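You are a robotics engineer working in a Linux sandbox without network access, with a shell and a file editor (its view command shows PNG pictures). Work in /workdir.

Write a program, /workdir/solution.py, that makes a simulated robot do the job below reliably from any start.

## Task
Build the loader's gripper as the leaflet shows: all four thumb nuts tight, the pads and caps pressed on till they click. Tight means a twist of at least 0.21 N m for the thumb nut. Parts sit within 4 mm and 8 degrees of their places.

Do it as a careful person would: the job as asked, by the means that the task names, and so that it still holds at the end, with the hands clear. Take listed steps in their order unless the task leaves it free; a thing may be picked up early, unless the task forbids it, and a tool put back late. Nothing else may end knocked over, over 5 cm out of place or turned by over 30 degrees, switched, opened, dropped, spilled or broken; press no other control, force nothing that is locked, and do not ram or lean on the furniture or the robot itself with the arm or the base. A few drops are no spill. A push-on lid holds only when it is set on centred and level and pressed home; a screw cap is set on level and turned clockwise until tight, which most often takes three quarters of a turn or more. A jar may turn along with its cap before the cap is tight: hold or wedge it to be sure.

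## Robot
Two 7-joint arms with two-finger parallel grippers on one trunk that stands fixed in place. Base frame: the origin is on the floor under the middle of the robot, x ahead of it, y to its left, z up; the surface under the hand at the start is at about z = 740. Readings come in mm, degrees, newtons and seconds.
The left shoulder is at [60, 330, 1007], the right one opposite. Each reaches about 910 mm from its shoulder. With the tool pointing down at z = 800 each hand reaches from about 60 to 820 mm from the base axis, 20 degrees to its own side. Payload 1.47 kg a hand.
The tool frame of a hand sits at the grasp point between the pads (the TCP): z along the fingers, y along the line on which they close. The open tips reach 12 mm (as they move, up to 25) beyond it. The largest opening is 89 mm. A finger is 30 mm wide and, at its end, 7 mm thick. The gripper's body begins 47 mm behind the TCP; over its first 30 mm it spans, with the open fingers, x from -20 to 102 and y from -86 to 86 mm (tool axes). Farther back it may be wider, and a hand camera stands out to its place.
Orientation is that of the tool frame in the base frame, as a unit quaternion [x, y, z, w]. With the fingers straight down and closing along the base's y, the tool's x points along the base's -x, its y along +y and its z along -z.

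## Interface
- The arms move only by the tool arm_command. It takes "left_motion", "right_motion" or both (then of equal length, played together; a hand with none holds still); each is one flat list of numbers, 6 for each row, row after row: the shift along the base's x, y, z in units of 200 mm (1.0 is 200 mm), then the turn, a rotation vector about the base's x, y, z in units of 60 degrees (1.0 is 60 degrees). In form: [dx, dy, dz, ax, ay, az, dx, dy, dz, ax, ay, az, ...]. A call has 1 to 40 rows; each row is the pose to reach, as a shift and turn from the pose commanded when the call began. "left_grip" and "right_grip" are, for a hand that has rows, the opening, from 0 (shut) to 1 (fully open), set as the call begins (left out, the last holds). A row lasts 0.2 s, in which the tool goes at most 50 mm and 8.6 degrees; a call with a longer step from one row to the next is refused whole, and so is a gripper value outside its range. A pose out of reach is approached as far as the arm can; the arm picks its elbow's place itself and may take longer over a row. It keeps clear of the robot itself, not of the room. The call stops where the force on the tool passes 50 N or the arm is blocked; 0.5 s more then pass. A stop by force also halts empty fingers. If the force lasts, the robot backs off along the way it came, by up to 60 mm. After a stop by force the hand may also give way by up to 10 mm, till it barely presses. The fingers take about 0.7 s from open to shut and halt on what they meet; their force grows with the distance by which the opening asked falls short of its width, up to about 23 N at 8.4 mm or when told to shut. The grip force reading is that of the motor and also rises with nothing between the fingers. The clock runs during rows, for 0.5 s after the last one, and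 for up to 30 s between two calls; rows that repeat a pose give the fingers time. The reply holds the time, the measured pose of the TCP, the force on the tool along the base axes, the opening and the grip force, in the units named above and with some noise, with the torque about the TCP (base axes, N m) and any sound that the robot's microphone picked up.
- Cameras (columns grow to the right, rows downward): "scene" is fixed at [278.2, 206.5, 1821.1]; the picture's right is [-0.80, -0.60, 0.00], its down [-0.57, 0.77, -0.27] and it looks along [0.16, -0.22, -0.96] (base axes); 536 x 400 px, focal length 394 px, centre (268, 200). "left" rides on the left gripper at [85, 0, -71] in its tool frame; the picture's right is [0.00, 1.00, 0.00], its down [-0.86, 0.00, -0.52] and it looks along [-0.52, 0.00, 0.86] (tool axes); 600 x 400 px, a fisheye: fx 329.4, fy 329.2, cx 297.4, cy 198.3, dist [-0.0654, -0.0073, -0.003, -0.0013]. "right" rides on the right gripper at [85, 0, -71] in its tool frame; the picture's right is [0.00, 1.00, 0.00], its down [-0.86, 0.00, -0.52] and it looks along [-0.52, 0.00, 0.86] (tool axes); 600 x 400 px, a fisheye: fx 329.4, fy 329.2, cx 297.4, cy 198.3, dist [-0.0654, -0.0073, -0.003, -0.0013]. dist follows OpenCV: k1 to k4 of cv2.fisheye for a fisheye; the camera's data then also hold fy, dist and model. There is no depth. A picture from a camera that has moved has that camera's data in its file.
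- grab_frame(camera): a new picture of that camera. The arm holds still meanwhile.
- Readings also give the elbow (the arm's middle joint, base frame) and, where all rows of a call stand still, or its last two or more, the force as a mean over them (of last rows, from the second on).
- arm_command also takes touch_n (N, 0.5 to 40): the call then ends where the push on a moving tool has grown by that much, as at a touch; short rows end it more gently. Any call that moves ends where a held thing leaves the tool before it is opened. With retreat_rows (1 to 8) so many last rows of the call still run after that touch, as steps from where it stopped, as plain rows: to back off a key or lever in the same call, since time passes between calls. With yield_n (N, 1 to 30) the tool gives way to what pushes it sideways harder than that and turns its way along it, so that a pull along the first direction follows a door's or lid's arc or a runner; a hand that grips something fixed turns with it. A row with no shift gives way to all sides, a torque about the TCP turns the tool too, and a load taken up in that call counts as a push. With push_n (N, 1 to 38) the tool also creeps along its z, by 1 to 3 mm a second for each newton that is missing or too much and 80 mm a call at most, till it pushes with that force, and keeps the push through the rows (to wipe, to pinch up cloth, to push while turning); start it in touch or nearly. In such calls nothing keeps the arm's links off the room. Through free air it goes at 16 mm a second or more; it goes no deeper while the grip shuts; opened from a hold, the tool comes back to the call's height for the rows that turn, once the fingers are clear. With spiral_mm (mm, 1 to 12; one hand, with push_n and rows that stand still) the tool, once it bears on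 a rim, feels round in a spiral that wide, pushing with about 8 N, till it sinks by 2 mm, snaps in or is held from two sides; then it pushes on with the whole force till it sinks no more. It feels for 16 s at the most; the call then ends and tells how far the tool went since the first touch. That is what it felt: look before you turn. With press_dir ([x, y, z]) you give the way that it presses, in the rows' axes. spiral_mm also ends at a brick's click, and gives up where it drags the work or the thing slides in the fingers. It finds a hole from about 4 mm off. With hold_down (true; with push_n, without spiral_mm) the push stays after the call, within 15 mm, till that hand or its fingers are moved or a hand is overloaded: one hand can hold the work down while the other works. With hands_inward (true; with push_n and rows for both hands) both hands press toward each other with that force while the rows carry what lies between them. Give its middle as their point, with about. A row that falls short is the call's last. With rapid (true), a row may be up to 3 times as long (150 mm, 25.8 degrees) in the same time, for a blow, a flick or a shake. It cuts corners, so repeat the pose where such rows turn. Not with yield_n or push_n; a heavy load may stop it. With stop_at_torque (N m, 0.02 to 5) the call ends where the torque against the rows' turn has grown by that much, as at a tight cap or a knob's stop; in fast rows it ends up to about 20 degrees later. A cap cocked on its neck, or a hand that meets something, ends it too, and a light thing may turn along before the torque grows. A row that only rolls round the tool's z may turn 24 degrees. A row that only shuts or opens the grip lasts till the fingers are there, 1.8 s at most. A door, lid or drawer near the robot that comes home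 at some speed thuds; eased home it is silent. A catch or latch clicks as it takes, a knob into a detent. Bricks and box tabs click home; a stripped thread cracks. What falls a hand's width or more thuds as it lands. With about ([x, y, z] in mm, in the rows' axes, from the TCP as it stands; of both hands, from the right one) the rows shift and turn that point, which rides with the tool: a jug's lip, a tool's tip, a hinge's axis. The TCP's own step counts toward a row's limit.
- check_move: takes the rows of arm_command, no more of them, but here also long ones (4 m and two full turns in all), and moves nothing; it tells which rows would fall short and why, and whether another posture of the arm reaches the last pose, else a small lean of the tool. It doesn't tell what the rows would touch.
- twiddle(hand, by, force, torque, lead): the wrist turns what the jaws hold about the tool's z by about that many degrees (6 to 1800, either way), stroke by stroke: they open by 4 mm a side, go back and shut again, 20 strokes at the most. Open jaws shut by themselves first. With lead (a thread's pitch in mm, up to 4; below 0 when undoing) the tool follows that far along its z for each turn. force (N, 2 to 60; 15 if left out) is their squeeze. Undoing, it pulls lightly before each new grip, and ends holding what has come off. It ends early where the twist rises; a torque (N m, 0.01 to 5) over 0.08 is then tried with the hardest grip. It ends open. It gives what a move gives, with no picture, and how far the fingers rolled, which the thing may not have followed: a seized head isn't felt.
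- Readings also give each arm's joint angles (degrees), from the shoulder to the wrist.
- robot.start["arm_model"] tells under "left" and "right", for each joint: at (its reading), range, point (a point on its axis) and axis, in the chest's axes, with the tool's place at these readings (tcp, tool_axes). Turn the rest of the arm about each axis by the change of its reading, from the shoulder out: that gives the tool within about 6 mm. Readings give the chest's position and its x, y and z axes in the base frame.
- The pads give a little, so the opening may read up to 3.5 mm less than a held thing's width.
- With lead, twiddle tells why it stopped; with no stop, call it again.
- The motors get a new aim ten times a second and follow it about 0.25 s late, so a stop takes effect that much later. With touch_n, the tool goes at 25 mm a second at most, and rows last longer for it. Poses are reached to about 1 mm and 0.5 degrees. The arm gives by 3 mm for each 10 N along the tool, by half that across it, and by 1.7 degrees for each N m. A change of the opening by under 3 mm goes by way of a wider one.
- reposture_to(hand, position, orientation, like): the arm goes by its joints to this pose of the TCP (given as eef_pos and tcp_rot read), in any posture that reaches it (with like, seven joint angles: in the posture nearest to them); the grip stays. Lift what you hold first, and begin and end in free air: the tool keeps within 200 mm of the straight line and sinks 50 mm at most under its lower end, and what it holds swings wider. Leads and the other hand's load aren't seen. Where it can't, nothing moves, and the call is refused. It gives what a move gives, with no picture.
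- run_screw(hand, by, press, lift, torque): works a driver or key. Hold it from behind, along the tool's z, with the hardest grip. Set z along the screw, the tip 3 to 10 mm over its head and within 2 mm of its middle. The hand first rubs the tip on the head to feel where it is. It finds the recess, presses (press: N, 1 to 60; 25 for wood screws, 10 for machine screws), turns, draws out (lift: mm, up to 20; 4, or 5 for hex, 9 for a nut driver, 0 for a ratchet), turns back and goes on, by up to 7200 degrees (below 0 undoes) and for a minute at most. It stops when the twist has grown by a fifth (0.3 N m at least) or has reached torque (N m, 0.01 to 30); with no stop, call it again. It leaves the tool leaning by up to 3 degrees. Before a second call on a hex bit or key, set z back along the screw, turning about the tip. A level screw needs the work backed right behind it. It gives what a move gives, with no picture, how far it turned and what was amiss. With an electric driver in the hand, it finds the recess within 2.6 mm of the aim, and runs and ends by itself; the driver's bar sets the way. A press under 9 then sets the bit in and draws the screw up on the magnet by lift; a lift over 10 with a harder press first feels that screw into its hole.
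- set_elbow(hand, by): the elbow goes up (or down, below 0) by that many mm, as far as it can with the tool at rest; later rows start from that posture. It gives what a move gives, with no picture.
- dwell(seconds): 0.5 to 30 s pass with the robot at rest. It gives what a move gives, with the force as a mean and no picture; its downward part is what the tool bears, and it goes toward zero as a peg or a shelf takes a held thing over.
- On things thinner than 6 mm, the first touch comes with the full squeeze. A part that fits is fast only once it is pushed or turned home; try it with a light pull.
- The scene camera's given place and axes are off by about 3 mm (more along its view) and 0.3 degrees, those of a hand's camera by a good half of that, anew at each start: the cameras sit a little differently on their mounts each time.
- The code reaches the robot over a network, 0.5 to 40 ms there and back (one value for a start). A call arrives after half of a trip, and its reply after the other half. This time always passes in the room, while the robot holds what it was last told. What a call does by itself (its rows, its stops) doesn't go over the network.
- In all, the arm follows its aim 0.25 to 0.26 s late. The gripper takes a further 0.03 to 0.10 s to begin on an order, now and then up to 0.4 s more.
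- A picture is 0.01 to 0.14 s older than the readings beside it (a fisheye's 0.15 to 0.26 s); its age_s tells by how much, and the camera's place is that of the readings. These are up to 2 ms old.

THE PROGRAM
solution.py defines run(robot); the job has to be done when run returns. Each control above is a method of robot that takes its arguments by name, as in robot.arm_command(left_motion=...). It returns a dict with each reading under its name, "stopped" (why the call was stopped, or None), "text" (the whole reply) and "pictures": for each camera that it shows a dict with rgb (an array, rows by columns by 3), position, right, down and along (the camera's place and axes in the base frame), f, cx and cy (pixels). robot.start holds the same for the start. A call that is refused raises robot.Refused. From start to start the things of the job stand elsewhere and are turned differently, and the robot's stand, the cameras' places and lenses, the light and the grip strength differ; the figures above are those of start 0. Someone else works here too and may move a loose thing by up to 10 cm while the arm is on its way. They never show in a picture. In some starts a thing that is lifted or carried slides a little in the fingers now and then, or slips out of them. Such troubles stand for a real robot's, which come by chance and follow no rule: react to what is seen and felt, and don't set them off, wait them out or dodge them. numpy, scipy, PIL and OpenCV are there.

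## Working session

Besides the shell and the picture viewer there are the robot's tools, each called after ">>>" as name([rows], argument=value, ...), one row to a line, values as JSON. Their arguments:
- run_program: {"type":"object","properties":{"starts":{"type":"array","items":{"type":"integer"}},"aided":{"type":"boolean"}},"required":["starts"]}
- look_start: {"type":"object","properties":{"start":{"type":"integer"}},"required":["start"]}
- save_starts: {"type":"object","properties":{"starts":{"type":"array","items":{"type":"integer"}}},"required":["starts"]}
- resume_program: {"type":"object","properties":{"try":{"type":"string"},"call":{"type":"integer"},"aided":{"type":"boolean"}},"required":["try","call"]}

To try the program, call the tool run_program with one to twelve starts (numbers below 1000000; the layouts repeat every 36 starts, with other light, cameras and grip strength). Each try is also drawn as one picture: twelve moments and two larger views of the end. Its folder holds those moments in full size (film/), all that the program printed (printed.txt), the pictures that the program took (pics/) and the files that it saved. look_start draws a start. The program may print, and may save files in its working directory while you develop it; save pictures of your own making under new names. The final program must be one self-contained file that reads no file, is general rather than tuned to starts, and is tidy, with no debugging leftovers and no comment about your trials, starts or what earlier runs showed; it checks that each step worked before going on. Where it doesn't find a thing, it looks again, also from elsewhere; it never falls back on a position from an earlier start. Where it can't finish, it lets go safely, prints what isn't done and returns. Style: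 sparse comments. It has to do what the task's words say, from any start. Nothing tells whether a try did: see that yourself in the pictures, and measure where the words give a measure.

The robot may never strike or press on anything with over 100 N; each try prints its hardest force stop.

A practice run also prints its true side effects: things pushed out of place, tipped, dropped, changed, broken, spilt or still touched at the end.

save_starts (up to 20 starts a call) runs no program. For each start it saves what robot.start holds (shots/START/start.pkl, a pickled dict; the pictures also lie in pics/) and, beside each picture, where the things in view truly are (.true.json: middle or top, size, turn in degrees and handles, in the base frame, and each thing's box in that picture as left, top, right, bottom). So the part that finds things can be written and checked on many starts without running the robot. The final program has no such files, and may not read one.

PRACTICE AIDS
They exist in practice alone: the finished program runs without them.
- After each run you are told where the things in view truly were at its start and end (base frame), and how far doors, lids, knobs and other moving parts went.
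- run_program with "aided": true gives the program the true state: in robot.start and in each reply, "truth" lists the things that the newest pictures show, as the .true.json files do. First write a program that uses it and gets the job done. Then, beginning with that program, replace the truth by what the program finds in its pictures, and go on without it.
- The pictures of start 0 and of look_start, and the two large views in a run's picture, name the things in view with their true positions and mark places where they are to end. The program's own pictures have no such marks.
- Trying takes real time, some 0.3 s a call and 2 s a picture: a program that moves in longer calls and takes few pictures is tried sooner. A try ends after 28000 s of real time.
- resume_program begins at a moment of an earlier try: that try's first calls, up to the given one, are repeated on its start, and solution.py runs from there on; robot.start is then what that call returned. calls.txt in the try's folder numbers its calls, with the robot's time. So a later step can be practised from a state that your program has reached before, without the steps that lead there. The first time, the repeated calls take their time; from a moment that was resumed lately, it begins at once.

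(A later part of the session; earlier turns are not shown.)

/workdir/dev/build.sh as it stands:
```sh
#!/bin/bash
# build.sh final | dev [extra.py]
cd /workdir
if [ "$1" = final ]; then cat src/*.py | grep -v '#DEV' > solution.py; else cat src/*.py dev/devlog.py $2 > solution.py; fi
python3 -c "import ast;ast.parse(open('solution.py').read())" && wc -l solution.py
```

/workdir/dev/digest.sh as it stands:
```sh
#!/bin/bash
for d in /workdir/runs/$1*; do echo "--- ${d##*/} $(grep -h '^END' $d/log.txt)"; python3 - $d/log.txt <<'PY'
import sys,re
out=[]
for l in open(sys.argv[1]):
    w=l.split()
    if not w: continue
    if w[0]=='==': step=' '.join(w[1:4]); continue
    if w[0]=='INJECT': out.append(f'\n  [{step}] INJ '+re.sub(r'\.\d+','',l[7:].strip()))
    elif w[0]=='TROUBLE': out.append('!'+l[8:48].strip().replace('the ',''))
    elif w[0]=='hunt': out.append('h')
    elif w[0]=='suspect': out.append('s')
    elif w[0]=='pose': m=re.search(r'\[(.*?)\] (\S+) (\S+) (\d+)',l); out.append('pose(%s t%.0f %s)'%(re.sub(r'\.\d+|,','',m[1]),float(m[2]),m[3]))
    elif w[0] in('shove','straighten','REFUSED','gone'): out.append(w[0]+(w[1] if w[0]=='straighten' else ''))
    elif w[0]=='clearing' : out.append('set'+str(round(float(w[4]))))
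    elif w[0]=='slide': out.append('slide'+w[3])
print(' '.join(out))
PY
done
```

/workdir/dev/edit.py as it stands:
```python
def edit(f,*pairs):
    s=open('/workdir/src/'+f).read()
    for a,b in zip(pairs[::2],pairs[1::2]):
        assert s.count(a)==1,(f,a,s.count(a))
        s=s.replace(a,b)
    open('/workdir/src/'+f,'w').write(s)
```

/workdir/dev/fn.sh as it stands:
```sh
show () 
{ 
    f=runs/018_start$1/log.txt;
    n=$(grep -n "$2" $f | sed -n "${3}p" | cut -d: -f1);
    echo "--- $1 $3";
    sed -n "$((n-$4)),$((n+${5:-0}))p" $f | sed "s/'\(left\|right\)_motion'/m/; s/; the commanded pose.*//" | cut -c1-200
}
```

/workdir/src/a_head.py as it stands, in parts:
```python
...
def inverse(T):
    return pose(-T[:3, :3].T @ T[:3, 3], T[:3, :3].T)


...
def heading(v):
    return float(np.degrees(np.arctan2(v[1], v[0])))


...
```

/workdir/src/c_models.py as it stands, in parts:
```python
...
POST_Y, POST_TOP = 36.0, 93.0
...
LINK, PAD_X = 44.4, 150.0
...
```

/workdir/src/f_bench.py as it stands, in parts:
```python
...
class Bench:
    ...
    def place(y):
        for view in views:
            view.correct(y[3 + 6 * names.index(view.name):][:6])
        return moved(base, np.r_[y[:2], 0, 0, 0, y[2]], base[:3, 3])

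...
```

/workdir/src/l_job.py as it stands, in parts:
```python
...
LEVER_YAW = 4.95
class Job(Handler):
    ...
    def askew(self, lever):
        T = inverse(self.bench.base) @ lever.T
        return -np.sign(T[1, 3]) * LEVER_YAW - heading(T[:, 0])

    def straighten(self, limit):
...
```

View /workdir/v/a.png

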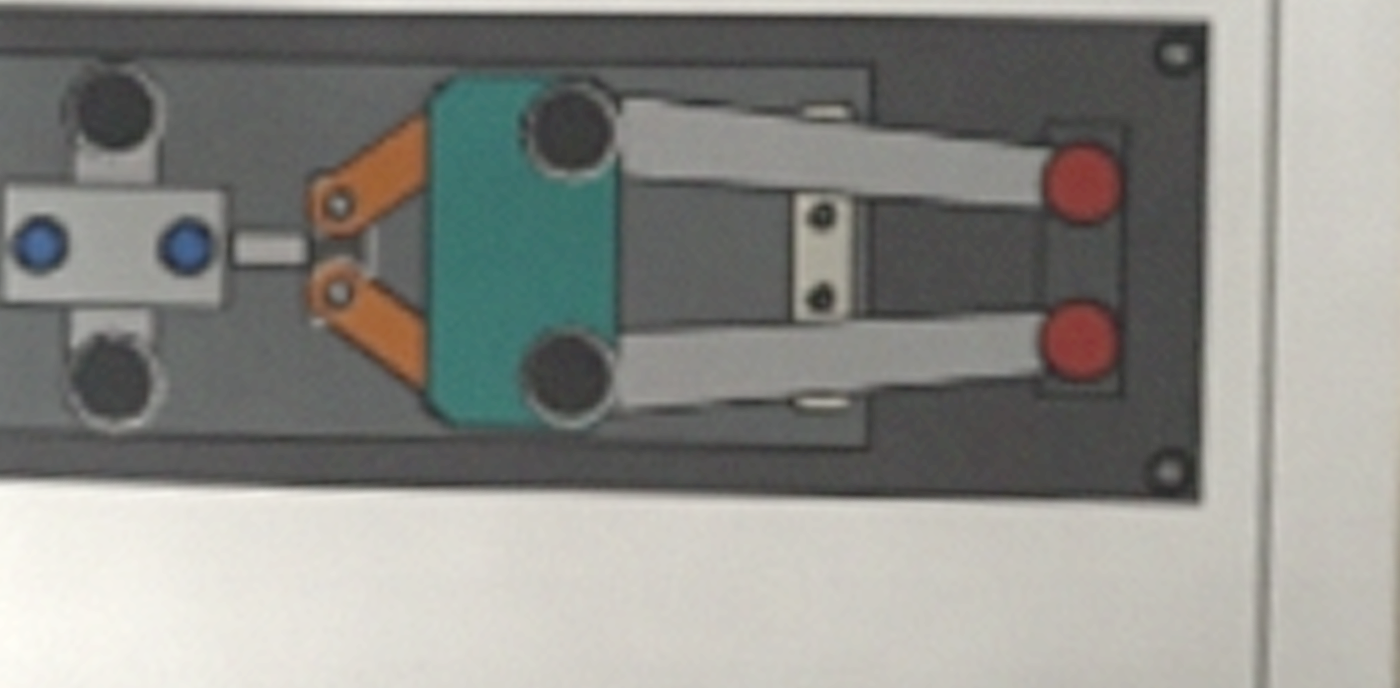

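```bash
cd /workdir/dev; python3 - <<'E'
from edit import edit
edit('l_job.py','''        T = inverse(self.bench.base) @ lever.T
        return -np.sign(T[1, 3]) * LEVER_YAW - heading(T[:, 0])
''','''        """The swing that would bring the lever's tip to its place."""
        T = inverse(self.bench.base) @ lever.T
        side = np.sign(T[1, 3])
        return -side * LEVER_YAW - heading(T[:, 0]) + np.degrees((side * POST_Y - T[1, 3]) / PAD_X)
''')
E
cd ..; cp -r src old/src_020; dev/build.sh dev
```

```text
2079 solution.py
```

>>> run_program(starts=[20,21,22,23,24,25,26,27,28,29,30,31])

```text
start 20: the program ran to its end; ended at 1935 s after 560 calls; force stops 0; side effects: none; picture: runs/021_start20/film.png
truly, at the start (base frame, mm): air cylinder middle [618.0, 273.0, 761.0], turned -70.0 degrees; slide rail middle [452.0, 336.0, 745.0], turned 55.0 degrees; flanged bush middle [356.0, 286.0, 751.0], turned -23.0 degrees; finger lever middle [470.0, 152.0, 755.0], turned -10.0 degrees; toggle link middle [410.0, 75.0, 746.0], turned -124.0 degrees; spacer sleeve middle [388.0, -406.0, 749.0], turned 21.0 degrees; flanged bush middle [521.0, 224.0, 751.0], turned -5.0 degrees; finger lever middle [335.0, -176.0, 755.0], turned -79.0 degrees; toggle link middle [486.0, -370.0, 746.0], turned 3.0 degrees; spacer sleeve middle [428.0, -583.0, 749.0], turned 155.0 degrees; cover plate middle [619.0, -362.0, 745.0], turned 36.0 degrees; jaw pad middle [618.0, -84.0, 751.0], turned -95.0 degrees; port cap middle [314.0, 348.0, 753.0], turned -108.0 degrees; jaw pad middle [654.0, -259.0, 751.0], turned 9.0 degrees; port cap middle [327.0, 115.0, 753.0], turned 155.0 degrees; thumb nut middle [414.0, -232.0, 758.0], turned 55.0 degrees
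truly, at the end (base frame, mm): air cylinder middle [526.0, 39.0, 793.0], turned -90.0 degrees; slide rail middle [526.0, -149.0, 777.0], turned 90.0 degrees; flanged bush middle [561.0, -75.0, 783.0], turned -52.0 degrees; finger lever middle [495.0, -134.0, 797.0], turned -85.0 degrees; toggle link middle [500.0, -26.0, 800.0], turned -126.0 degrees; spacer sleeve middle [561.0, -75.0, 803.0], turned 49.0 degrees; finger lever middle [556.0, -134.0, 797.0], turned -95.0 degrees; toggle link middle [552.0, -25.0, 800.0], turned 124.0 degrees; spacer sleeve middle [489.0, -75.0, 803.0], turned -116.0 degrees; cover plate middle [526.0, -61.0, 817.0], turned -90.0 degrees; jaw pad middle [504.0, -225.0, 805.0], turned -79.0 degrees; port cap middle [526.0, 38.0, 817.0], turned -143.0 degrees; jaw pad middle [549.0, -224.0, 805.0], turned 139.0 degrees; port cap middle [526.0, 82.0, 817.0], turned 35.0 degrees; thumb nut middle [485.0, 60.0, 802.0], turned 74.0 degrees; thumb nut middle [489.0, -75.0, 840.0], turned 141.0 degrees
The gripper is built.

start 21: the program ran to its end; ended at 1855 s after 547 calls; force stops 0; side effects: none; picture: runs/021_start21/film.png
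truly, at the start (base frame, mm): air cylinder middle [484.0, 346.0, 761.0], turned 151.0 degrees; slide rail middle [655.0, -39.0, 745.0], turned 36.0 degrees; flanged bush middle [475.0, 174.0, 751.0], turned -29.0 degrees; finger lever middle [348.0, 28.0, 755.0], turned -88.0 degrees; toggle link middle [412.0, 116.0, 746.0], turned -54.0 degrees; spacer sleeve middle [476.0, -566.0, 749.0], turned 166.0 degrees; flanged bush middle [627.0, 231.0, 751.0], turned -1.0 degrees; finger lever middle [408.0, -49.0, 755.0], turned 79.0 degrees; toggle link middle [597.0, -407.0, 746.0], turned -100.0 degrees; spacer sleeve middle [510.0, -456.0, 749.0], turned 93.0 degrees; cover plate middle [505.0, -367.0, 745.0], turned 12.0 degrees; jaw pad middle [382.0, -210.0, 751.0], turned 40.0 degrees; port cap middle [345.0, 201.0, 753.0], turned 27.0 degrees; jaw pad middle [661.0, -453.0, 751.0], turned 11.0 degrees; port cap middle [307.0, 177.0, 753.0], turned -37.0 degrees; thumb nut middle [473.0, -510.0, 758.0], turned 60.0 degrees
truly, at the end (base frame, mm): air cylinder middle [525.0, 39.0, 793.0], turned -90.0 degrees; slide rail middle [526.0, -149.0, 777.0], turned -90.0 degrees; finger lever middle [556.0, -134.0, 797.0], turned -95.0 degrees; toggle link middle [499.0, -24.0, 800.0], turned 53.0 degrees; spacer sleeve middle [561.0, -75.0, 803.0], turned -164.0 degrees; flanged bush middle [561.0, -75.0, 783.0], turned 128.0 degrees; finger lever middle [494.0, -133.0, 797.0], turned -85.0 degrees; toggle link middle [551.0, -24.0, 800.0], turned -54.0 degrees; spacer sleeve middle [489.0, -75.0, 803.0], turned -120.0 degrees; cover plate middle [525.0, -61.0, 817.0], turned -90.0 degrees; jaw pad middle [502.0, -223.0, 805.0], turned 91.0 degrees; port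 cap middle [525.0, 38.0, 817.0], turned 28.0 degrees; jaw pad middle [547.0, -224.0, 805.0], turned 111.0 degrees; port cap middle [525.0, 82.0, 817.0], turned 23.0 degrees; thumb nut middle [565.0, 60.0, 802.0], turned -131.0 degrees; thumb nut middle [561.0, -75.0, 840.0], turned 22.0 degrees
The gripper is built.

start 22: the program ran to its end; ended at 1744 s after 490 calls; force stops 0; side effects: none; picture: runs/021_start22/film.png
truly, at the start (base frame, mm): air cylinder middle [579.0, 314.0, 761.0], turned -49.0 degrees; slide rail middle [668.0, 23.0, 745.0], turned 170.0 degrees; flanged bush middle [564.0, 162.0, 751.0], turned -83.0 degrees; finger lever middle [517.0, 206.0, 755.0], turned -178.0 degrees; toggle link middle [336.0, 36.0, 746.0], turned -16.0 degrees; spacer sleeve middle [329.0, -92.0, 749.0], turned -3.0 degrees; flanged bush middle [377.0, 150.0, 751.0], turned -94.0 degrees; finger lever middle [326.0, -238.0, 755.0], turned -93.0 degrees; toggle link middle [520.0, -319.0, 746.0], turned -66.0 degrees; spacer sleeve middle [576.0, -359.0, 749.0], turned -9.0 degrees; cover plate middle [459.0, -489.0, 745.0], turned 10.0 degrees; jaw pad middle [377.0, -500.0, 751.0], turned -121.0 degrees; port cap middle [618.0, -78.0, 753.0], turned -97.0 degrees; jaw pad middle [628.0, -545.0, 751.0], turned -158.0 degrees; port cap middle [385.0, 288.0, 753.0], turned 144.0 degrees; thumb nut middle [381.0, -260.0, 758.0], turned -142.0 degrees
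truly, at the end (base frame, mm): air cylinder middle [526.0, 39.0, 793.0], turned -90.0 degrees; slide rail middle [526.0, -149.0, 777.0], turned -90.0 degrees; flanged bush middle [561.0, -75.0, 783.0], turned -135.0 degrees; finger lever middle [556.0, -134.0, 797.0], turned -95.0 degrees; toggle link middle [500.0, -25.0, 800.0], turned 53.0 degrees; spacer sleeve middle [490.0, -75.0, 803.0], turned -2.0 degrees; flanged bush middle [489.0, -75.0, 783.0], turned 27.0 degrees; finger lever middle [495.0, -134.0, 797.0], turned -85.0 degrees; toggle link middle [552.0, -25.0, 800.0], turned 126.0 degrees; spacer sleeve middle [561.0, -75.0, 803.0], turned 20.0 degrees; cover plate middle [526.0, -61.0, 817.0], turned -90.0 degrees; jaw pad middle [503.0, -224.0, 805.0], turned -11.0 degrees; port cap middle [525.0, 82.0, 817.0], turned 53.0 degrees; jaw pad middle [548.0, -224.0, 805.0], turned 136.0 degrees; port cap middle [526.0, 38.0, 817.0], turned 127.0 degrees; thumb nut middle [561.0, -75.0, 840.0], turned -154.0 degrees
The gripper is built.

start 23: the program ran to its end; ended at 1893 s after 585 calls; force stops 0; side effects: none; picture: runs/021_start23/film.png
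truly, at the start (base frame, mm): air cylinder middle [750.0, 432.0, 761.0], turned 27.0 degrees; slide rail middle [697.0, 16.0, 745.0], turned 143.0 degrees; flanged bush middle [486.0, 300.0, 751.0], turned -102.0 degrees; finger lever middle [438.0, 105.0, 755.0], turned -94.0 degrees; toggle link middle [389.0, -304.0, 746.0], turned 156.0 degrees; spacer sleeve middle [681.0, -220.0, 749.0], turned -83.0 degrees; flanged bush middle [536.0, 261.0, 751.0], turned -180.0 degrees; finger lever middle [368.0, -107.0, 755.0], turned -86.0 degrees; toggle link middle [491.0, -282.0, 746.0], turned 99.0 degrees; spacer sleeve middle [489.0, -116.0, 749.0], turned -70.0 degrees; cover plate middle [597.0, -237.0, 745.0], turned 85.0 degrees; jaw pad middle [662.0, -465.0, 751.0], turned -129.0 degrees; port cap middle [458.0, 406.0, 753.0], turned 149.0 degrees; jaw pad middle [376.0, -399.0, 751.0], turned 13.0 degrees; port cap middle [348.0, 58.0, 753.0], turned 176.0 degrees; thumb nut middle [428.0, -96.0, 758.0], turned -156.0 degrees
truly, at the end (base frame, mm): air cylinder middle [576.0, 138.0, 793.0], turned -90.0 degrees; slide rail middle [576.0, -49.0, 777.0], turned -90.0 degrees; flanged bush middle [611.0, 25.0, 783.0], turned -118.0 degrees; finger lever middle [606.0, -35.0, 797.0], turned -95.0 degrees; toggle link middle [601.0, 75.0, 800.0], turned 125.0 degrees; spacer sleeve middle [611.0, 25.0, 803.0], turned 6.0 degrees; flanged bush middle [539.0, 25.0, 783.0], turned 160.0 degrees; finger lever middle [545.0, -35.0, 797.0], turned -85.0 degrees; toggle link middle [549.0, 75.0, 800.0], turned -125.0 degrees; spacer sleeve middle [540.0, 25.0, 803.0], turned -161.0 degrees; cover plate middle [576.0, 38.0, 817.0], turned -90.0 degrees;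 jaw pad middle [552.0, -125.0, 805.0], turned 159.0 degrees; port cap middle [576.0, 137.0, 817.0], turned 180.0 degrees; jaw pad middle [598.0, -125.0, 805.0], turned 39.0 degrees; port cap middle [576.0, 181.0, 817.0], turned 55.0 degrees; thumb nut middle [615.0, 160.0, 802.0], turned -153.0 degrees
The gripper is built.

start 24: the program ran to its end; ended at 1900 s after 571 calls; force stops 0; side effects: none; picture: runs/021_start24/film.png
truly, at the start (base frame, mm): air cylinder middle [657.0, 363.0, 761.0], turned -47.0 degrees; slide rail middle [335.0, -6.0, 745.0], turned 165.0 degrees; flanged bush middle [423.0, 381.0, 751.0], turned -33.0 degrees; finger lever middle [377.0, 296.0, 755.0], turned 5.0 degrees; toggle link middle [420.0, 151.0, 746.0], turned 85.0 degrees; spacer sleeve middle [661.0, -380.0, 749.0], turned 6.0 degrees; flanged bush middle [345.0, 245.0, 751.0], turned -115.0 degrees; finger lever middle [336.0, -173.0, 755.0], turned -84.0 degrees; toggle link middle [280.0, -235.0, 746.0], turned 88.0 degrees; spacer sleeve middle [303.0, -367.0, 749.0], turned 87.0 degrees; cover plate middle [672.0, -288.0, 745.0], turned -89.0 degrees; jaw pad middle [483.0, -278.0, 751.0], turned -111.0 degrees; port cap middle [483.0, 415.0, 753.0], turned -48.0 degrees; jaw pad middle [662.0, -69.0, 751.0], turned -172.0 degrees; port cap middle [381.0, 203.0, 753.0], turned 148.0 degrees; thumb nut middle [564.0, -289.0, 758.0], turned -139.0 degrees
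truly, at the end (base frame, mm): air cylinder middle [526.0, 88.0, 793.0], turned -90.0 degrees; slide rail middle [526.0, -99.0, 777.0], turned -90.0 degrees; flanged bush middle [561.0, -25.0, 783.0], turned -60.0 degrees; finger lever middle [555.0, -84.0, 797.0], turned -95.0 degrees; toggle link middle [551.0, 25.0, 800.0], turned -55.0 degrees; spacer sleeve middle [561.0, -25.0, 803.0], turned -158.0 degrees; finger lever middle [495.0, -83.0, 797.0], turned -84.0 degrees; toggle link middle [499.0, 26.0, 800.0], turned -128.0 degrees; spacer sleeve middle [489.0, -25.0, 803.0], turned 119.0 degrees; cover plate middle [526.0, -11.0, 817.0], turned -90.0 degrees; jaw pad middle [547.0, -174.0, 805.0], turned -101.0 degrees; port cap middle [526.0, 87.0, 817.0], turned -78.0 degrees; jaw pad middle [505.0, -173.0, 805.0], turned -105.0 degrees; port cap middle [526.0, 131.0, 817.0], turned 12.0 degrees; thumb nut middle [485.0, 110.0, 802.0], turned 106.0 degrees; thumb nut middle [561.0, -25.0, 840.0], turned -155.0 degrees
The gripper is built.

start 25: the program ran to its end; ended at 1805 s after 545 calls; force stops 0; side effects: none; picture: runs/021_start25/film.png
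truly, at the start (base frame, mm): air cylinder middle [390.0, 327.0, 761.0], turned 92.0 degrees; slide rail middle [705.0, 8.0, 745.0], turned 50.0 degrees; flanged bush middle [350.0, -10.0, 751.0], turned 56.0 degrees; finger lever middle [387.0, 135.0, 755.0], turned -106.0 degrees; toggle link middle [495.0, 219.0, 746.0], turned 169.0 degrees; spacer sleeve middle [523.0, -294.0, 749.0], turned -163.0 degrees; flanged bush middle [494.0, 278.0, 751.0], turned 38.0 degrees; finger lever middle [420.0, -139.0, 755.0], turned 116.0 degrees; toggle link middle [603.0, -397.0, 746.0], turned -19.0 degrees; spacer sleeve middle [536.0, -340.0, 749.0], turned 29.0 degrees; cover plate middle [458.0, -455.0, 745.0], turned 0.0 degrees; jaw pad middle [555.0, -458.0, 751.0], turned -116.0 degrees; port cap middle [680.0, 171.0, 753.0], turned 7.0 degrees; jaw pad middle [696.0, -142.0, 751.0], turned -112.0 degrees; port cap middle [577.0, 228.0, 753.0], turned -125.0 degrees; thumb nut middle [793.0, -356.0, 758.0], turned -158.0 degrees
truly, at the end (base frame, mm): air cylinder middle [576.0, 39.0, 793.0], turned -90.0 degrees; slide rail middle [576.0, -149.0, 777.0], turned 90.0 degrees; flanged bush middle [539.0, -75.0, 783.0], turned 116.0 degrees; finger lever middle [545.0, -135.0, 797.0], turned -85.0 degrees; toggle link middle [550.0, -25.0, 800.0], turned 56.0 degrees; spacer sleeve middle [539.0, -75.0, 803.0], turned -148.0 degrees; flanged bush middle [611.0, -75.0, 783.0], turned 178.0 degrees; finger lever middle [606.0, -134.0, 797.0], turned -95.0 degrees; toggle link middle [601.0, -24.0, 800.0], turned 126.0 degrees; spacer sleeve middle [611.0, -75.0, 803.0], turned -136.0 degrees; cover plate middle [576.0, -61.0, 817.0], turned -90.0 degrees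; jaw pad middle [599.0, -224.0, 805.0], turned -50.0 degrees; port cap middle [576.0, 82.0, 817.0], turned 37.0 degrees; jaw pad middle [553.0, -225.0, 805.0], turned -47.0 degrees; port cap middle [576.0, 38.0, 817.0], turned -126.0 degrees; thumb nut middle [539.0, -75.0, 840.0], turned 91.0 degrees
The gripper is built.

start 26: the program ran to its end; ended at 1824 s after 531 calls; force stops 0; side effects: none; picture: runs/021_start26/film.png
truly, at the start (base frame, mm): air cylinder middle [546.0, 428.0, 761.0], turned -95.0 degrees; slide rail middle [490.0, 131.0, 745.0], turned 140.0 degrees; flanged bush middle [700.0, 255.0, 751.0], turned -57.0 degrees; finger lever middle [401.0, 175.0, 755.0], turned -89.0 degrees; toggle link middle [778.0, 68.0, 746.0], turned -145.0 degrees; spacer sleeve middle [426.0, -424.0, 749.0], turned -27.0 degrees; flanged bush middle [782.0, 267.0, 751.0], turned 67.0 degrees; finger lever middle [437.0, -142.0, 755.0], turned -74.0 degrees; toggle link middle [525.0, -117.0, 746.0], turned -31.0 degrees; spacer sleeve middle [513.0, -361.0, 749.0], turned -137.0 degrees; cover plate middle [649.0, -275.0, 745.0], turned 69.0 degrees; jaw pad middle [514.0, -6.0, 751.0], turned 121.0 degrees; port cap middle [457.0, -3.0, 753.0], turned -139.0 degrees; jaw pad middle [749.0, -163.0, 751.0], turned -65.0 degrees; port cap middle [662.0, 346.0, 753.0], turned 50.0 degrees; thumb nut middle [528.0, -203.0, 758.0], turned -161.0 degrees
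truly, at the end (base frame, mm): air cylinder middle [624.0, 138.0, 793.0], turned -90.0 degrees; slide rail middle [625.0, -50.0, 777.0], turned -90.0 degrees; finger lever middle [656.0, -35.0, 797.0], turned -94.0 degrees; toggle link middle [599.0, 74.0, 800.0], turned 56.0 degrees; flanged bush middle [589.0, 24.0, 783.0], turned 38.0 degrees; finger lever middle [594.0, -35.0, 797.0], turned -85.0 degrees; toggle link middle [650.0, 74.0, 800.0], turned -54.0 degrees; spacer sleeve middle [589.0, 24.0, 803.0], turned -92.0 degrees; cover plate middle [625.0, 39.0, 817.0], turned -90.0 degrees; jaw pad middle [650.0, -126.0, 805.0], turned 41.0 degrees; port cap middle [624.0, 181.0, 817.0], turned -78.0 degrees; jaw pad middle [602.0, -125.0, 805.0], turned 0.0 degrees; port cap middle [624.0, 137.0, 817.0], turned 82.0 degrees; thumb nut middle [665.0, 160.0, 802.0], turned -154.0 degrees; thumb nut middle [585.0, 160.0, 802.0], turned 37.0 degrees; thumb nut middle [661.0, 25.0, 840.0], turned 176.0 degrees
The gripper is built.

start 27: the program ran to its end; ended at 1849 s after 526 calls; force stops 0; side effects: none; picture: runs/021_start27/film.png
truly, at the start (base frame, mm): air cylinder middle [615.0, 292.0, 761.0], turned 87.0 degrees; slide rail middle [352.0, 67.0, 745.0], turned 61.0 degrees; flanged bush middle [441.0, 187.0, 751.0], turned 80.0 degrees; finger lever middle [623.0, -55.0, 755.0], turned 88.0 degrees; toggle link middle [342.0, 225.0, 746.0], turned -27.0 degrees; spacer sleeve middle [372.0, -29.0, 749.0], turned -33.0 degrees; flanged bush middle [670.0, 79.0, 751.0], turned -39.0 degrees; finger lever middle [353.0, -231.0, 755.0], turned -92.0 degrees; toggle link middle [715.0, -312.0, 746.0], turned -13.0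 degrees; spacer sleeve middle [687.0, -242.0, 749.0], turned -50.0 degrees; cover plate middle [452.0, -449.0, 745.0], turned 6.0 degrees; jaw pad middle [430.0, -118.0, 751.0], turned 37.0 degrees; port cap middle [317.0, -90.0, 753.0], turned 67.0 degrees; jaw pad middle [442.0, -340.0, 751.0], turned -100.0 degrees; port cap middle [362.0, 334.0, 753.0], turned 77.0 degrees; thumb nut middle [607.0, -345.0, 758.0], turned -50.0 degrees
truly, at the end (base frame, mm): air cylinder middle [525.0, 38.0, 793.0], turned -90.0 degrees; slide rail middle [525.0, -149.0, 777.0], turned 90.0 degrees; flanged bush middle [561.0, -75.0, 783.0], turned 66.0 degrees; finger lever middle [494.0, -134.0, 797.0], turned -85.0 degrees; toggle link middle [499.0, -25.0, 800.0], turned 55.0 degrees; spacer sleeve middle [489.0, -74.0, 803.0], turned -32.0 degrees; finger lever middle [556.0, -135.0, 797.0], turned -95.0 degrees; toggle link middle [551.0, -26.0, 800.0], turned 125.0 degrees; spacer sleeve middle [561.0, -75.0, 803.0], turned -35.0 degrees; cover plate middle [526.0, -61.0, 817.0], turned -90.0 degrees; jaw pad middle [502.0, -224.0, 805.0], turned -3.0 degrees; port cap middle [525.0, 81.0, 817.0], turned -128.0 degrees; jaw pad middle [548.0, -225.0, 805.0], turned -46.0 degrees; port cap middle [525.0, 37.0, 817.0], turned -118.0 degrees; thumb nut middle [489.0, -75.0, 840.0], turned -161.0 degrees; thumb nut middle [561.0, -75.0, 840.0], turned -25.0 degrees
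The gripper is built.

start 28: the program ran to its end; ended at 1909 s after 535 calls; force stops 0; side effects: none; picture: runs/021_start28/film.png
truly, at the start (base frame, mm): air cylinder middle [784.0, 339.0, 761.0], turned -42.0 degrees; slide rail middle [568.0, 117.0, 745.0], turned -156.0 degrees; flanged bush middle [529.0, 412.0, 751.0], turned 81.0 degrees; finger lever middle [470.0, 231.0, 755.0], turned 81.0 degrees; toggle link middle [666.0, 217.0, 746.0], turned 59.0 degrees; spacer sleeve middle [549.0, 13.0, 749.0], turned 38.0 degrees; flanged bush middle [562.0, 246.0, 751.0], turned -97.0 degrees; finger lever middle [502.0, -85.0, 755.0], turned -91.0 degrees; toggle link middle [632.0, -369.0, 746.0], turned -54.0 degrees; spacer sleeve middle [467.0, -283.0, 749.0], turned 100.0 degrees; cover plate middle [768.0, -269.0, 745.0], turned 21.0 degrees; jaw pad middle [783.0, -375.0, 751.0], turned 96.0 degrees; port cap middle [541.0, 204.0, 753.0], turned -171.0 degrees; jaw pad middle [553.0, -409.0, 751.0], turned 59.0 degrees; port cap middle [680.0, 276.0, 753.0], turned -43.0 degrees; thumb nut middle [592.0, -169.0, 758.0], turned -54.0 degrees
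truly, at the end (base frame, mm): air cylinder middle [675.0, 88.0, 793.0], turned -90.0 degrees; slide rail middle [675.0, -100.0, 777.0], turned -90.0 degrees; finger lever middle [645.0, -85.0, 797.0], turned -85.0 degrees; toggle link middle [701.0, 24.0, 800.0], turned 127.0 degrees; finger lever middle [705.0, -85.0, 797.0], turned -96.0 degrees; toggle link middle [649.0, 25.0, 800.0], turned 57.0 degrees; cover plate middle [676.0, -12.0, 817.0], turned -90.0 degrees; jaw pad middle [653.0, -175.0, 805.0], turned -169.0 degrees; port cap middle [675.0, 131.0, 817.0], turned -141.0 degrees; jaw pad middle [696.0, -175.0, 805.0], turned 83.0 degrees; port cap middle [675.0, 87.0, 817.0], turned -58.0 degrees; thumb nut middle [639.0, -25.0, 840.0], turned 54.0 degrees; thumb nut middle [635.0, 110.0, 802.0], turned 90.0 degrees; thumb nut middle [715.0, 110.0, 802.0], turned -117.0 degrees; thumb nut middle [711.0, -25.0, 840.0], turned -34.0 degrees
The gripper is built.

start 29: the program ran to its end; ended at 1751 s after 483 calls; force stops 0; side effects: none; picture: runs/021_start29/film.png
truly, at the start (base frame, mm): air cylinder middle [666.0, 190.0, 761.0], turned 97.0 degrees; slide rail middle [485.0, 140.0, 745.0], turned 158.0 degrees; flanged bush middle [463.0, 271.0, 751.0], turned -60.0 degrees; finger lever middle [419.0, 50.0, 755.0], turned -92.0 degrees; toggle link middle [515.0, -28.0, 746.0], turned 59.0 degrees; spacer sleeve middle [748.0, -164.0, 749.0], turned -132.0 degrees; flanged bush middle [727.0, 76.0, 751.0], turned -17.0 degrees; finger lever middle [443.0, -216.0, 755.0], turned -83.0 degrees; toggle link middle [728.0, -90.0, 746.0], turned 29.0 degrees; spacer sleeve middle [500.0, -387.0, 749.0], turned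 -88.0 degrees; cover plate middle [608.0, -320.0, 745.0], turned 37.0 degrees; jaw pad middle [560.0, -411.0, 751.0], turned -17.0 degrees; port cap middle [416.0, 281.0, 753.0], turned 142.0 degrees; jaw pad middle [495.0, -259.0, 751.0], turned -1.0 degrees; port cap middle [505.0, 236.0, 753.0], turned -24.0 degrees; thumb nut middle [458.0, -464.0, 758.0], turned 154.0 degrees
truly, at the end (base frame, mm): air cylinder middle [625.0, 38.0, 793.0], turned -90.0 degrees; slide rail middle [626.0, -149.0, 777.0], turned 90.0 degrees; finger lever middle [594.0, -135.0, 797.0], turned -85.0 degrees; toggle link middle [599.0, -25.0, 800.0], turned 55.0 degrees; spacer sleeve middle [589.0, -76.0, 803.0], turned -116.0 degrees; flanged bush middle [589.0, -75.0, 783.0], turned -72.0 degrees; finger lever middle [656.0, -135.0, 797.0], turned -95.0 degrees; toggle link middle [651.0, -26.0, 800.0], turned -54.0 degrees; cover plate middle [626.0, -62.0, 817.0], turned -90.0 degrees; jaw pad middle [648.0, -225.0, 805.0], turned 22.0 degrees; port cap middle [625.0, 37.0, 817.0], turned 127.0 degrees; jaw pad middle [602.0, -225.0, 805.0], turned 79.0 degrees; port cap middle [625.0, 81.0, 817.0], turned 7.0 degrees; thumb nut middle [661.0, -75.0, 840.0], turned 169.0 degrees; thumb nut middle [589.0, -75.0, 840.0], turned 155.0 degrees; thumb nut middle [665.0, 60.0, 802.0], turned 56.0 degrees
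The gripper is built.

start 30: the program ran to its end; ended at 1759 s after 510 calls; force stops 0; side effects: none; picture: runs/021_start30/film.png
truly, at the start (base frame, mm): air cylinder middle [617.0, 313.0, 761.0], turned 162.0 degrees; slide rail middle [482.0, -71.0, 745.0], turned 174.0 degrees; flanged bush middle [456.0, 363.0, 751.0], turned -142.0 degrees; finger lever middle [429.0, 111.0, 755.0], turned -88.0 degrees; toggle link middle [672.0, -393.0, 746.0], turned -144.0 degrees; spacer sleeve middle [499.0, -418.0, 749.0], turned -152.0 degrees; flanged bush middle [721.0, 185.0, 751.0], turned 68.0 degrees; finger lever middle [410.0, -180.0, 755.0], turned -77.0 degrees; toggle link middle [748.0, -42.0, 746.0], turned -50.0 degrees; spacer sleeve middle [515.0, -490.0, 749.0], turned -29.0 degrees; cover plate middle [721.0, -278.0, 745.0], turned -48.0 degrees; jaw pad middle [724.0, -106.0, 751.0], turned -176.0 degrees; port cap middle [572.0, 193.0, 753.0], turned 35.0 degrees; jaw pad middle [760.0, -384.0, 751.0], turned 112.0 degrees; port cap middle [504.0, 234.0, 753.0], turned -127.0 degrees; thumb nut middle [552.0, -378.0, 758.0], turned -29.0 degrees
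truly, at the end (base frame, mm): air cylinder middle [626.0, 39.0, 793.0], turned -90.0 degrees; slide rail middle [626.0, -150.0, 777.0], turned 90.0 degrees; finger lever middle [594.0, -134.0, 797.0], turned -85.0 degrees; toggle link middle [652.0, -25.0, 800.0], turned 125.0 degrees; spacer sleeve middle [589.0, -76.0, 803.0], turned -107.0 degrees; flanged bush middle [589.0, -75.0, 783.0], turned -152.0 degrees; finger lever middle [656.0, -134.0, 797.0], turned -95.0 degrees; toggle link middle [600.0, -25.0, 800.0], turned 53.0 degrees; cover plate middle [625.0, -62.0, 817.0], turned -90.0 degrees; jaw pad middle [602.0, -224.0, 805.0], turned -156.0 degrees; port cap middle [625.0, 82.0, 817.0], turned 66.0 degrees; jaw pad middle [648.0, -225.0, 805.0], turned 122.0 degrees; port cap middle [626.0, 38.0, 817.0], turned -146.0 degrees; thumb nut middle [585.0, 60.0, 802.0], turned -145.0 degrees; thumb nut middle [589.0, -75.0, 840.0], turned -102.0 degrees; thumb nut middle [661.0, -75.0, 840.0], turned 142.0 degrees
The gripper is built.

start 31: the program ran to its end; ended at 1777 s after 517 calls; force stops 0; side effects: none; picture: runs/021_start31/film.png
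truly, at the start (base frame, mm): air cylinder middle [624.0, 380.0, 761.0], turned 11.0 degrees; slide rail middle [505.0, 387.0, 745.0], turned -16.0 degrees; flanged bush middle [456.0, 246.0, 751.0], turned 78.0 degrees; finger lever middle [363.0, 112.0, 755.0], turned -85.0 degrees; toggle link middle [697.0, 35.0, 746.0], turned -140.0 degrees; spacer sleeve middle [477.0, -437.0, 749.0], turned -1.0 degrees; flanged bush middle [462.0, 184.0, 751.0], turned -123.0 degrees; finger lever middle [371.0, -189.0, 755.0], turned -76.0 degrees; toggle link middle [453.0, -81.0, 746.0], turned -107.0 degrees; spacer sleeve middle [741.0, -433.0, 749.0], turned -112.0 degrees; cover plate middle [501.0, -343.0, 745.0], turned -60.0 degrees; jaw pad middle [462.0, -235.0, 751.0], turned 110.0 degrees; port cap middle [478.0, 48.0, 753.0], turned -129.0 degrees; jaw pad middle [633.0, -264.0, 751.0], turned -29.0 degrees; port cap middle [430.0, 88.0, 753.0], turned 119.0 degrees; thumb nut middle [601.0, -358.0, 758.0], turned -101.0 degrees
truly, at the end (base frame, mm): air cylinder middle [575.0, 89.0, 793.0], turned -90.0 degrees; slide rail middle [576.0, -99.0, 777.0], turned 90.0 degrees; flanged bush middle [611.0, -25.0, 783.0], turned 46.0 degrees; finger lever middle [606.0, -84.0, 797.0], turned -95.0 degrees; toggle link middle [548.0, 25.0, 800.0], turned 55.0 degrees; spacer sleeve middle [611.0, -25.0, 803.0], turned -167.0 degrees; flanged bush middle [539.0, -25.0, 783.0], turned -129.0 degrees; finger lever middle [545.0, -84.0, 797.0], turned -85.0 degrees; toggle link middle [601.0, 25.0, 800.0], turned 126.0 degrees; spacer sleeve middle [540.0, -25.0, 803.0], turned 98.0 degrees; cover plate middle [576.0, -11.0, 817.0], turned -90.0 degrees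; jaw pad middle [553.0, -175.0, 805.0], turned -111.0 degrees; port cap middle [575.0, 88.0, 817.0], turned -69.0 degrees; jaw pad middle [598.0, -175.0, 805.0], turned 101.0 degrees; port cap middle [575.0, 132.0, 817.0], turned -1.0 degrees; thumb nut middle [539.0, -25.0, 840.0], turned 149.0 degrees
The gripper is built.
```

```bash
cd /workdir; dev/digest.sh 021 | cut -c1-400; for s in 20 21 22 23 24 25 26 27 28 29 30 31; do f=runs/021_start$s/log.txt; echo "$s $(grep ^base $f | tail -1) $(grep ^lever $f | tail -2 | tr '\n' ' ') $(grep '^seated jaw' $f | sed 's/.*\] \[/[/; s/\].*/]/' | tr '\n' ' ')"; done; ls runs/021_start24 | grep -v dbg_
```

```text
--- 021_start20 END real 2827.74 cpu 446.84
h s !fingers missed gone !thumb nut isn't where it was h s pose(457 -490 753 t90 0.71) slide0.08] set0 set0 h set0
--- 021_start21 END real 2793.99 cpu 399.75
slide-0.13] !thumb nut slipped out h slide-0.05] slide1.66] !spacer sleeve slipped out h h s pose(525 -439 749 t90 0.71) set30 h slide-0.1]
--- 021_start22 END real 2532.07 cpu 340.74
slide2.68] set0 slide-0.01]
--- 021_start23 END real 2811.69 cpu 394.8
slide0.02] slide-0.15] gone !thumb nut isn't where it was slide-0.09] !finger lever slipped out h slide1.47] !toggle link slipped out h straighten1.93 !fingers met something on their way d slide-0.01] slide-0.05] straighten-1.45
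--- 021_start24 END real 2792.82 cpu 394.61
slide0.45] slide0.06] slide1.67] slide-6.87] !toggle link slipped out h slide-3.07] set0 slide-0.01] set0 slide0.07] slide-0.63] slide0.31] slide0.03] straighten1.12
--- 021_start25 END real 2667.98 cpu 359.04
slide2.15] !toggle link slipped out h !cover plate slipped out h set0
--- 021_start26 END real 2683.59 cpu 370.47
set0 set0 set0 set0
--- 021_start27 END real 2898.15 cpu 475.53
gone !air cylinder isn't where it was !thumb nut needs another grip slide-0.08] set0 h !cover plate slipped out h s pose(540 -128 798 t180 0.92)
--- 021_start28 END real 2745.33 cpu 372.91
set0 set0 set0 slide-0.05] slide-2.52] set0
--- 021_start29 END real 2639.72 cpu 359.73
slide3.05] slide0.28]
--- 021_start30 END real 2642.79 cpu 341.85
gone !air cylinder isn't where it was slide-7.62] set0 set0 !fingers met something on their way d
--- 021_start31 END real 2579.66 cpu 339.95
slide2.01] slide-0.44] slide0.05] straighten-1.4
20 base [525.28, -74.79, 740.0] -90.05 lever [-0.44, 36.25] -4.81 0.9 lever [0.06, -35.59] 5.42 0.88  [148.98, 23.66] [149.23, -21.51] 
21 base [524.89, -74.68, 740.0] -90.11 lever [-0.61, 35.77] -5.39 0.93 lever [-0.72, -37.02] 5.26 0.88  [148.55, 21.77] [148.13, -23.19] 
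22 base [524.88, -74.85, 740.0] -90.03 lever [-0.24, 36.76] -5.31 0.92 lever [-0.49, -35.53] 5.1 0.9  [148.63, 22.76] [148.45, -22.02] 
23 base [575.54, 24.78, 740.0] -89.99 lever [-0.66, 36.91] -5.32 0.91 lever [-0.05, -35.14] 4.77 0.8  [149.22, 23.01] [149.02, -19.16] 
24 base [525.0, -24.13, 740.0] -90.02 lever [-0.56, 34.94] -5.14 0.89 lever [-1.13, -37.15] 6.28 0.78  [148.3, 20.13] [147.81, -20.81] 
25 base [575.37, -75.24, 740.0] -90.0 lever [-0.99, 36.63] -4.84 0.89 lever [0.42, -34.74] 5.19 0.88  [148.29, 23.84] [149.55, -21.59] 
26 base [624.83, 24.31, 740.0] -89.99 lever [0.64, 36.35] -4.29 0.88 lever [0.98, -35.05] 5.05 0.78  [150.4, 25.0] [150.28, -21.92] 
27 base [524.63, -74.97, 740.0] -89.99 lever [0.58, 36.17] -5.17 0.85 lever [0.04, -35.7] 4.69 0.91  [150.13, 22.9] [149.73, -23.14] 
28 base [674.85, -25.49, 740.0] -89.99 lever [0.32, 36.71] -5.95 0.87 lever [1.15, -34.73] 5.1 0.88  [149.88, 21.02] [150.66, -21.52] 
29 base [624.77, -75.36, 740.0] -90.02 lever [-0.24, 36.34] -4.93 0.92 lever [0.21, -35.7] 5.05 0.89  [149.5, 23.2] [149.81, -22.34] 
30 base [624.88, -75.58, 740.0] -90.08 lever [-0.47, 36.99] -5.27 0.89 lever [-0.3, -36.12] 4.97 0.89  [149.02, 23.33] [148.83, -23.07] 
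31 base [575.23, -25.12, 740.0] -89.89 lever [0.14, 36.44] -5.03 0.91 lever [0.19, -35.46] 5.1 0.86  [149.19, 23.2] [148.65, -19.64] 
calls.txt
film
film.png
log.txt
pics
printed.txt
solution.py
state
views.pkl
```

```bash
cd /workdir; sed -i 's/018_start/${RUN:-021}_start/' dev/fn.sh; . dev/fn.sh; show 20 "TROUBLE the fingers missed" 1 11 14; show 23 "TROUBLE the fingers met" 1 8 3; show 30 "TROUBLE the fingers met" 1 8 3; show 27 "needs another grip" 1 7 2
```

```text
--- 20 1
choose thumb nut [517.8, -419.82, 740.0] right True -0.4 44 tilt 0.0
  #106 t=413.4 r arm_ {'right_grip': 0.49, m: ([0.0, 0.0, 0.0, 0.0, 0.0, 0.0], 1)} -> [486.5, -31.1, 904.8] F [-0.5, 0.0, -0.1] M [0.0, 0.02, 0.02] w 44.3 j3/7 [2.4, -109.2]  
  #107 t=418.8 r repo {} -> [517.4, -420.1, 846.4] F [-0.3, 0.5, 0.2] M [0.0, 0.0, 0.0] w 44.3 j3/7 [-4.2, 107.8]  
  #108 look right [517.65, -419.67, 846.2]
pre thumb nut [517.54, -419.9, 740.0] [-0.26, -0.08, 0.0] 0.0
over thumb nut [29, -44]
  #109 t=421.2 r arm_ {m: ([-0.3, -0.1, -16.0, 0.0, 0.0, 0.0], 1)} -> [517.4, -419.5, 831.1] F [-0.9, -0.9, 0.3] M [-0.01, 0.01, 0.0] w 44.3 j3/7 [-4.2, 107.6]  
  #110 t=423.6 r arm_ {'touch_n': 4, m: ([0.0, 0.0, -42.0, 0.0, 0.0, -0.0], 9)} -> [517.7, -419.9, 788.2] F [-0.4, -0.6, -0.2] M [-0.04, 0.0, 0.0] w 44.3 j3/7 [-0.5, 108.3]  
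  #111 t=424.7 r arm_ {'right_grip': 0.0, m: ([0.0, 0.0, 0.0, 0.0, 0.0, 0.0], 1)} -> [517.4, -419.9, 787.8] F [-0.9, 0.6, -0.7] M [0.01, 0.0, 0.0] w 0.0 j3/7 [-0.4, 108.3]  
  #112 t=425.8 r arm_ {'right_grip': 0.49, m: ([0.0, 0.0, 0.0, 0.0, 0.0, 0.0], 1)} -> [517.4, -419.9, 787.8] F [0.3, -1.2, 0.2] M [0.02, 0.0, 0.0] w 43.7 j3/7 [-0.4, 108.3]  
  #113 t=426.7 r arm_ {m: ([0.0, 0.0, 45.0, 0.0, 0.0, 0.0], 2)} -> [517.4, -420.4, 833.6] F [-0.1, 0.0, -0.4] M [0.0, -0.01, 0.04] w 43.7 j3/7 [-0.8, 108.3]  
TROUBLE the fingers missed
choose thumb nut [517.54, -419.9, 740.0] right True -0.4 44 tilt 0.0
  #114 t=436.6 r repo {} -> [517.4, -420.1, 845.6] F [0.9, 0.0, -0.6] M [-0.02, -0.03, 0.03] w 43.7 j3/7 [1.6, 79.0]  
  #115 look right [517.45, -419.48, 845.35]
gone thumb nut [517.54, -419.9, 740.0]
pre thumb nut [517.54, -419.9, 740.0] [0.0, 0.0, 0.0] 0.0
TROUBLE the thumb nut isn't where it was
hunt thumb nut [array([ 517.54041035, -419.89588148,  757.7       ])]
  #116 t=439.4 r arm_ {'right_grip': 1.0, m: ([0.0, 0.0, 0.0, 0.0, 0.0, 0.0], 1)} -> [517.3, -420.1, 845.4] F [-0.9, -0.6, -1.2] M [-0.02, 0.03, -0.01] w 88.5 j3/7 [1.6, 79.0]  
  #117 t=440.7 r repo {} -> [517.9, -420.1, 909.5] F [-0.6, -0.4, 0.6] M [-0.02, 0.01, 0.02] w 88.5 j3/7 [2.0, 70.0]  
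  #118 look right [518.09, -419.74, 909.2]
  #119 t=445.1 r repo {} -> [517.7, -419.5, 910.3] F [0.3, -0.3, -0.7] M [-0.03, 0.02, 0.01] w 88.5 j3/7 [4.5, -69.9]  
  #120 look right [517.48, -419.15, 909.83]
suspect [455.21, -490.89, 740.0]
  #121 t=451.0 r repo {} -> [454.9, -491.2, 833.7] F [0.6, -0.4, -0.2] M [0.0, 0.01, -0.02] w 88.5 j3/7 [0.4, -120.0]  
--- 23 1
choose spacer sleeve [488.92, -115.5, 740.0] right True 4.05 36 tilt 0.0
  #345 t=1107.2 r arm_ {'right_grip': 0.4, m: ([0.0, 0.0, 0.0, 0.0, 0.0, 0.0], 1)} -> [552.3, -19.9, 904.9] F [0.7, 0.4, -0.3] M [-0.02, -0.03, -0.03] w 36.3 j3/7 [-0.2, 150.7]  {'head pan, tilt': [-5
  #346 t=1110.6 r repo {} -> [489.2, -115.7, 826.0] F [0.3, 0.1, -0.3] M [0.01, 0.0, 0.0] w 36.3 j3/7 [2.6, 27.2]  {'head pan, tilt': [-5.7, 53.8]}
  #347 look right [490.03, -115.39, 825.45]
pre spacer sleeve [489.67, -115.58, 740.0] [0.75, -0.08, 0.0] 0.0
  #348 t=1112.7 r arm_ {m: ([0.8, -0.1, -16.0, -0.0, 0.0, 0.0], 1)} -> [489.2, -115.0, 810.7] F [1.0, -0.1, 0.3] M [0.01, 0.03, 0.0] w 36.3 j3/7 [2.5, 27.4]  {'head pan, tilt': [-5.7, 53.8]}
  #349 t=1115.3 r arm_ {'touch_n': 4, m: ([0.0, 0.0, -42.0, 0.0, 0.0, 0.0], 9)} -> [490.6, -115.6, 772.4] F [-0.1, 0.0, 0.7] M [-0.01, -0.02, 0.02] w 36.3 j3/7 [-0.4, 26.4] stopped in row 9 (right han
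  #350 t=1116.4 r arm_ {m: ([0.0, 0.0, 45.0, 0.0, 0.0, 0.0], 2)} -> [489.0, -115.4, 817.9] F [0.3, -0.8, -0.1] M [0.0, 0.0, 0.0] w 36.3 j3/7 [-0.3, 26.5]  {'head pan, tilt': [-5.7, 53.8]}
TROUBLE the fingers met something on their way down
choose spacer sleeve [489.67, -115.58, 740.0] right True 4.6 36 tilt 0.0
  #351 t=1123.2 r repo {} -> [489.9, -115.8, 825.9] F [-0.3, 0.7, -0.4] M [-0.02, 0.01, -0.04] w 36.3 j3/7 [4.0, -152.4]  {'head pan, tilt': [-5.7, 53.8]}
  #352 look right [490.24, -115.8, 825.67]
--- 30 1
choose cover plate [721.13, -277.58, 740.0] right True 3.11 72 tilt 0.0
  #330 t=1081.7 r arm_ {'right_grip': 0.81, m: ([0.0, 0.0, 0.0, 0.0, 0.0, 0.0], 1)} -> [586.0, -31.9, 904.9] F [-0.6, -0.2, 0.5] M [0.01, -0.01, -0.05] w 71.5 j3/7 [0.4, -112.5]  
  #331 t=1084.2 r repo {} -> [735.8, -264.0, 821.6] F [0.0, 0.1, 0.3] M [-0.03, 0.0, -0.03] w 71.5 j3/7 [0.2, -35.4]  
  #332 look right [736.4, -264.07, 821.29]
pre cover plate [720.42, -277.13, 740.0] [-0.7, 0.44, 0.0] -48.25
  #333 t=1086.5 r arm_ {m: ([-0.8, 0.6, -16.0, -0.0, 0.0, 0.6], 1)} -> [736.0, -264.8, 805.6] F [0.0, -0.5, -0.3] M [-0.01, 0.02, 0.0] w 71.5 j3/7 [0.3, -36.0]  
  #334 t=1089.2 r arm_ {'touch_n': 4, m: ([0.0, 0.0, -42.0, -0.0, -0.0, -0.0], 9)} -> [734.5, -264.7, 765.0] F [0.4, -0.1, 0.0] M [-0.01, -0.02, -0.04] w 71.5 j3/7 [0.4, -35.9] stopped in row 9 (right
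  #335 t=1090.1 r arm_ {m: ([0.0, 0.0, 45.0, 0.0, 0.0, 0.0], 2)} -> [737.1, -263.7, 810.5] F [-0.6, 0.8, -1.8] M [0.03, 0.0, 0.0] w 71.5 j3/7 [0.5, -35.8]  
TROUBLE the fingers met something on their way down
choose cover plate [720.42, -277.13, 740.0] right True 3.51 72 tilt 0.0
  #336 t=1095.4 r repo {} -> [735.5, -263.8, 821.7] F [-0.1, -0.3, 0.4] M [0.02, -0.01, 0.02] w 71.5 j3/7 [-2.3, 142.9]  
  #337 look right [735.66, -263.4, 820.57]
--- 27 1
choose thumb nut [499.91, -561.94, 740.0] right True -0.87 44 tilt 0.0
  #68 t=183.7 r arm_ {'right_grip': 0.49, m: ([0.0, 0.0, 0.0, 0.0, 0.0, 0.0], 1)} -> [300.1, -330.2, 1059.9] F [-0.3, 0.0, 0.8] M [0.01, 0.02, 0.01] w 43.9 j3/7 [0.1, -0.1]  
  #69 t=186.4 l repo {} -> [299.8, 330.1, 1060.2] F [-0.2, -0.6, -0.7] M [0.0, 0.03, 0.0] w 88.8 j3/7 [0.0, 0.3]  
  #70 t=188.7 r repo {} -> [500.3, -562.2, 845.9] F [-1.2, -0.2, 0.8] M [-0.01, 0.01, 0.0] w 43.9 j3/7 [-0.9, -58.2]  
  #71 look right [499.95, -562.33, 845.83]
pre thumb nut [500.46, -562.73, 740.0] [0.55, -0.79, 0.0] 0.0
over thumb nut [30, -38]
TROUBLE the thumb nut needs another grip
choose thumb nut [500.46, -562.73, 740.0] right True -0.88 44 tilt 0.0
  #72 t=199.9 r repo {} -> [500.8, -562.9, 846.4] F [-0.4, 0.0, -0.4] M [0.03, -0.02, -0.03] w 43.9 j3/7 [2.5, -87.2]  
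```

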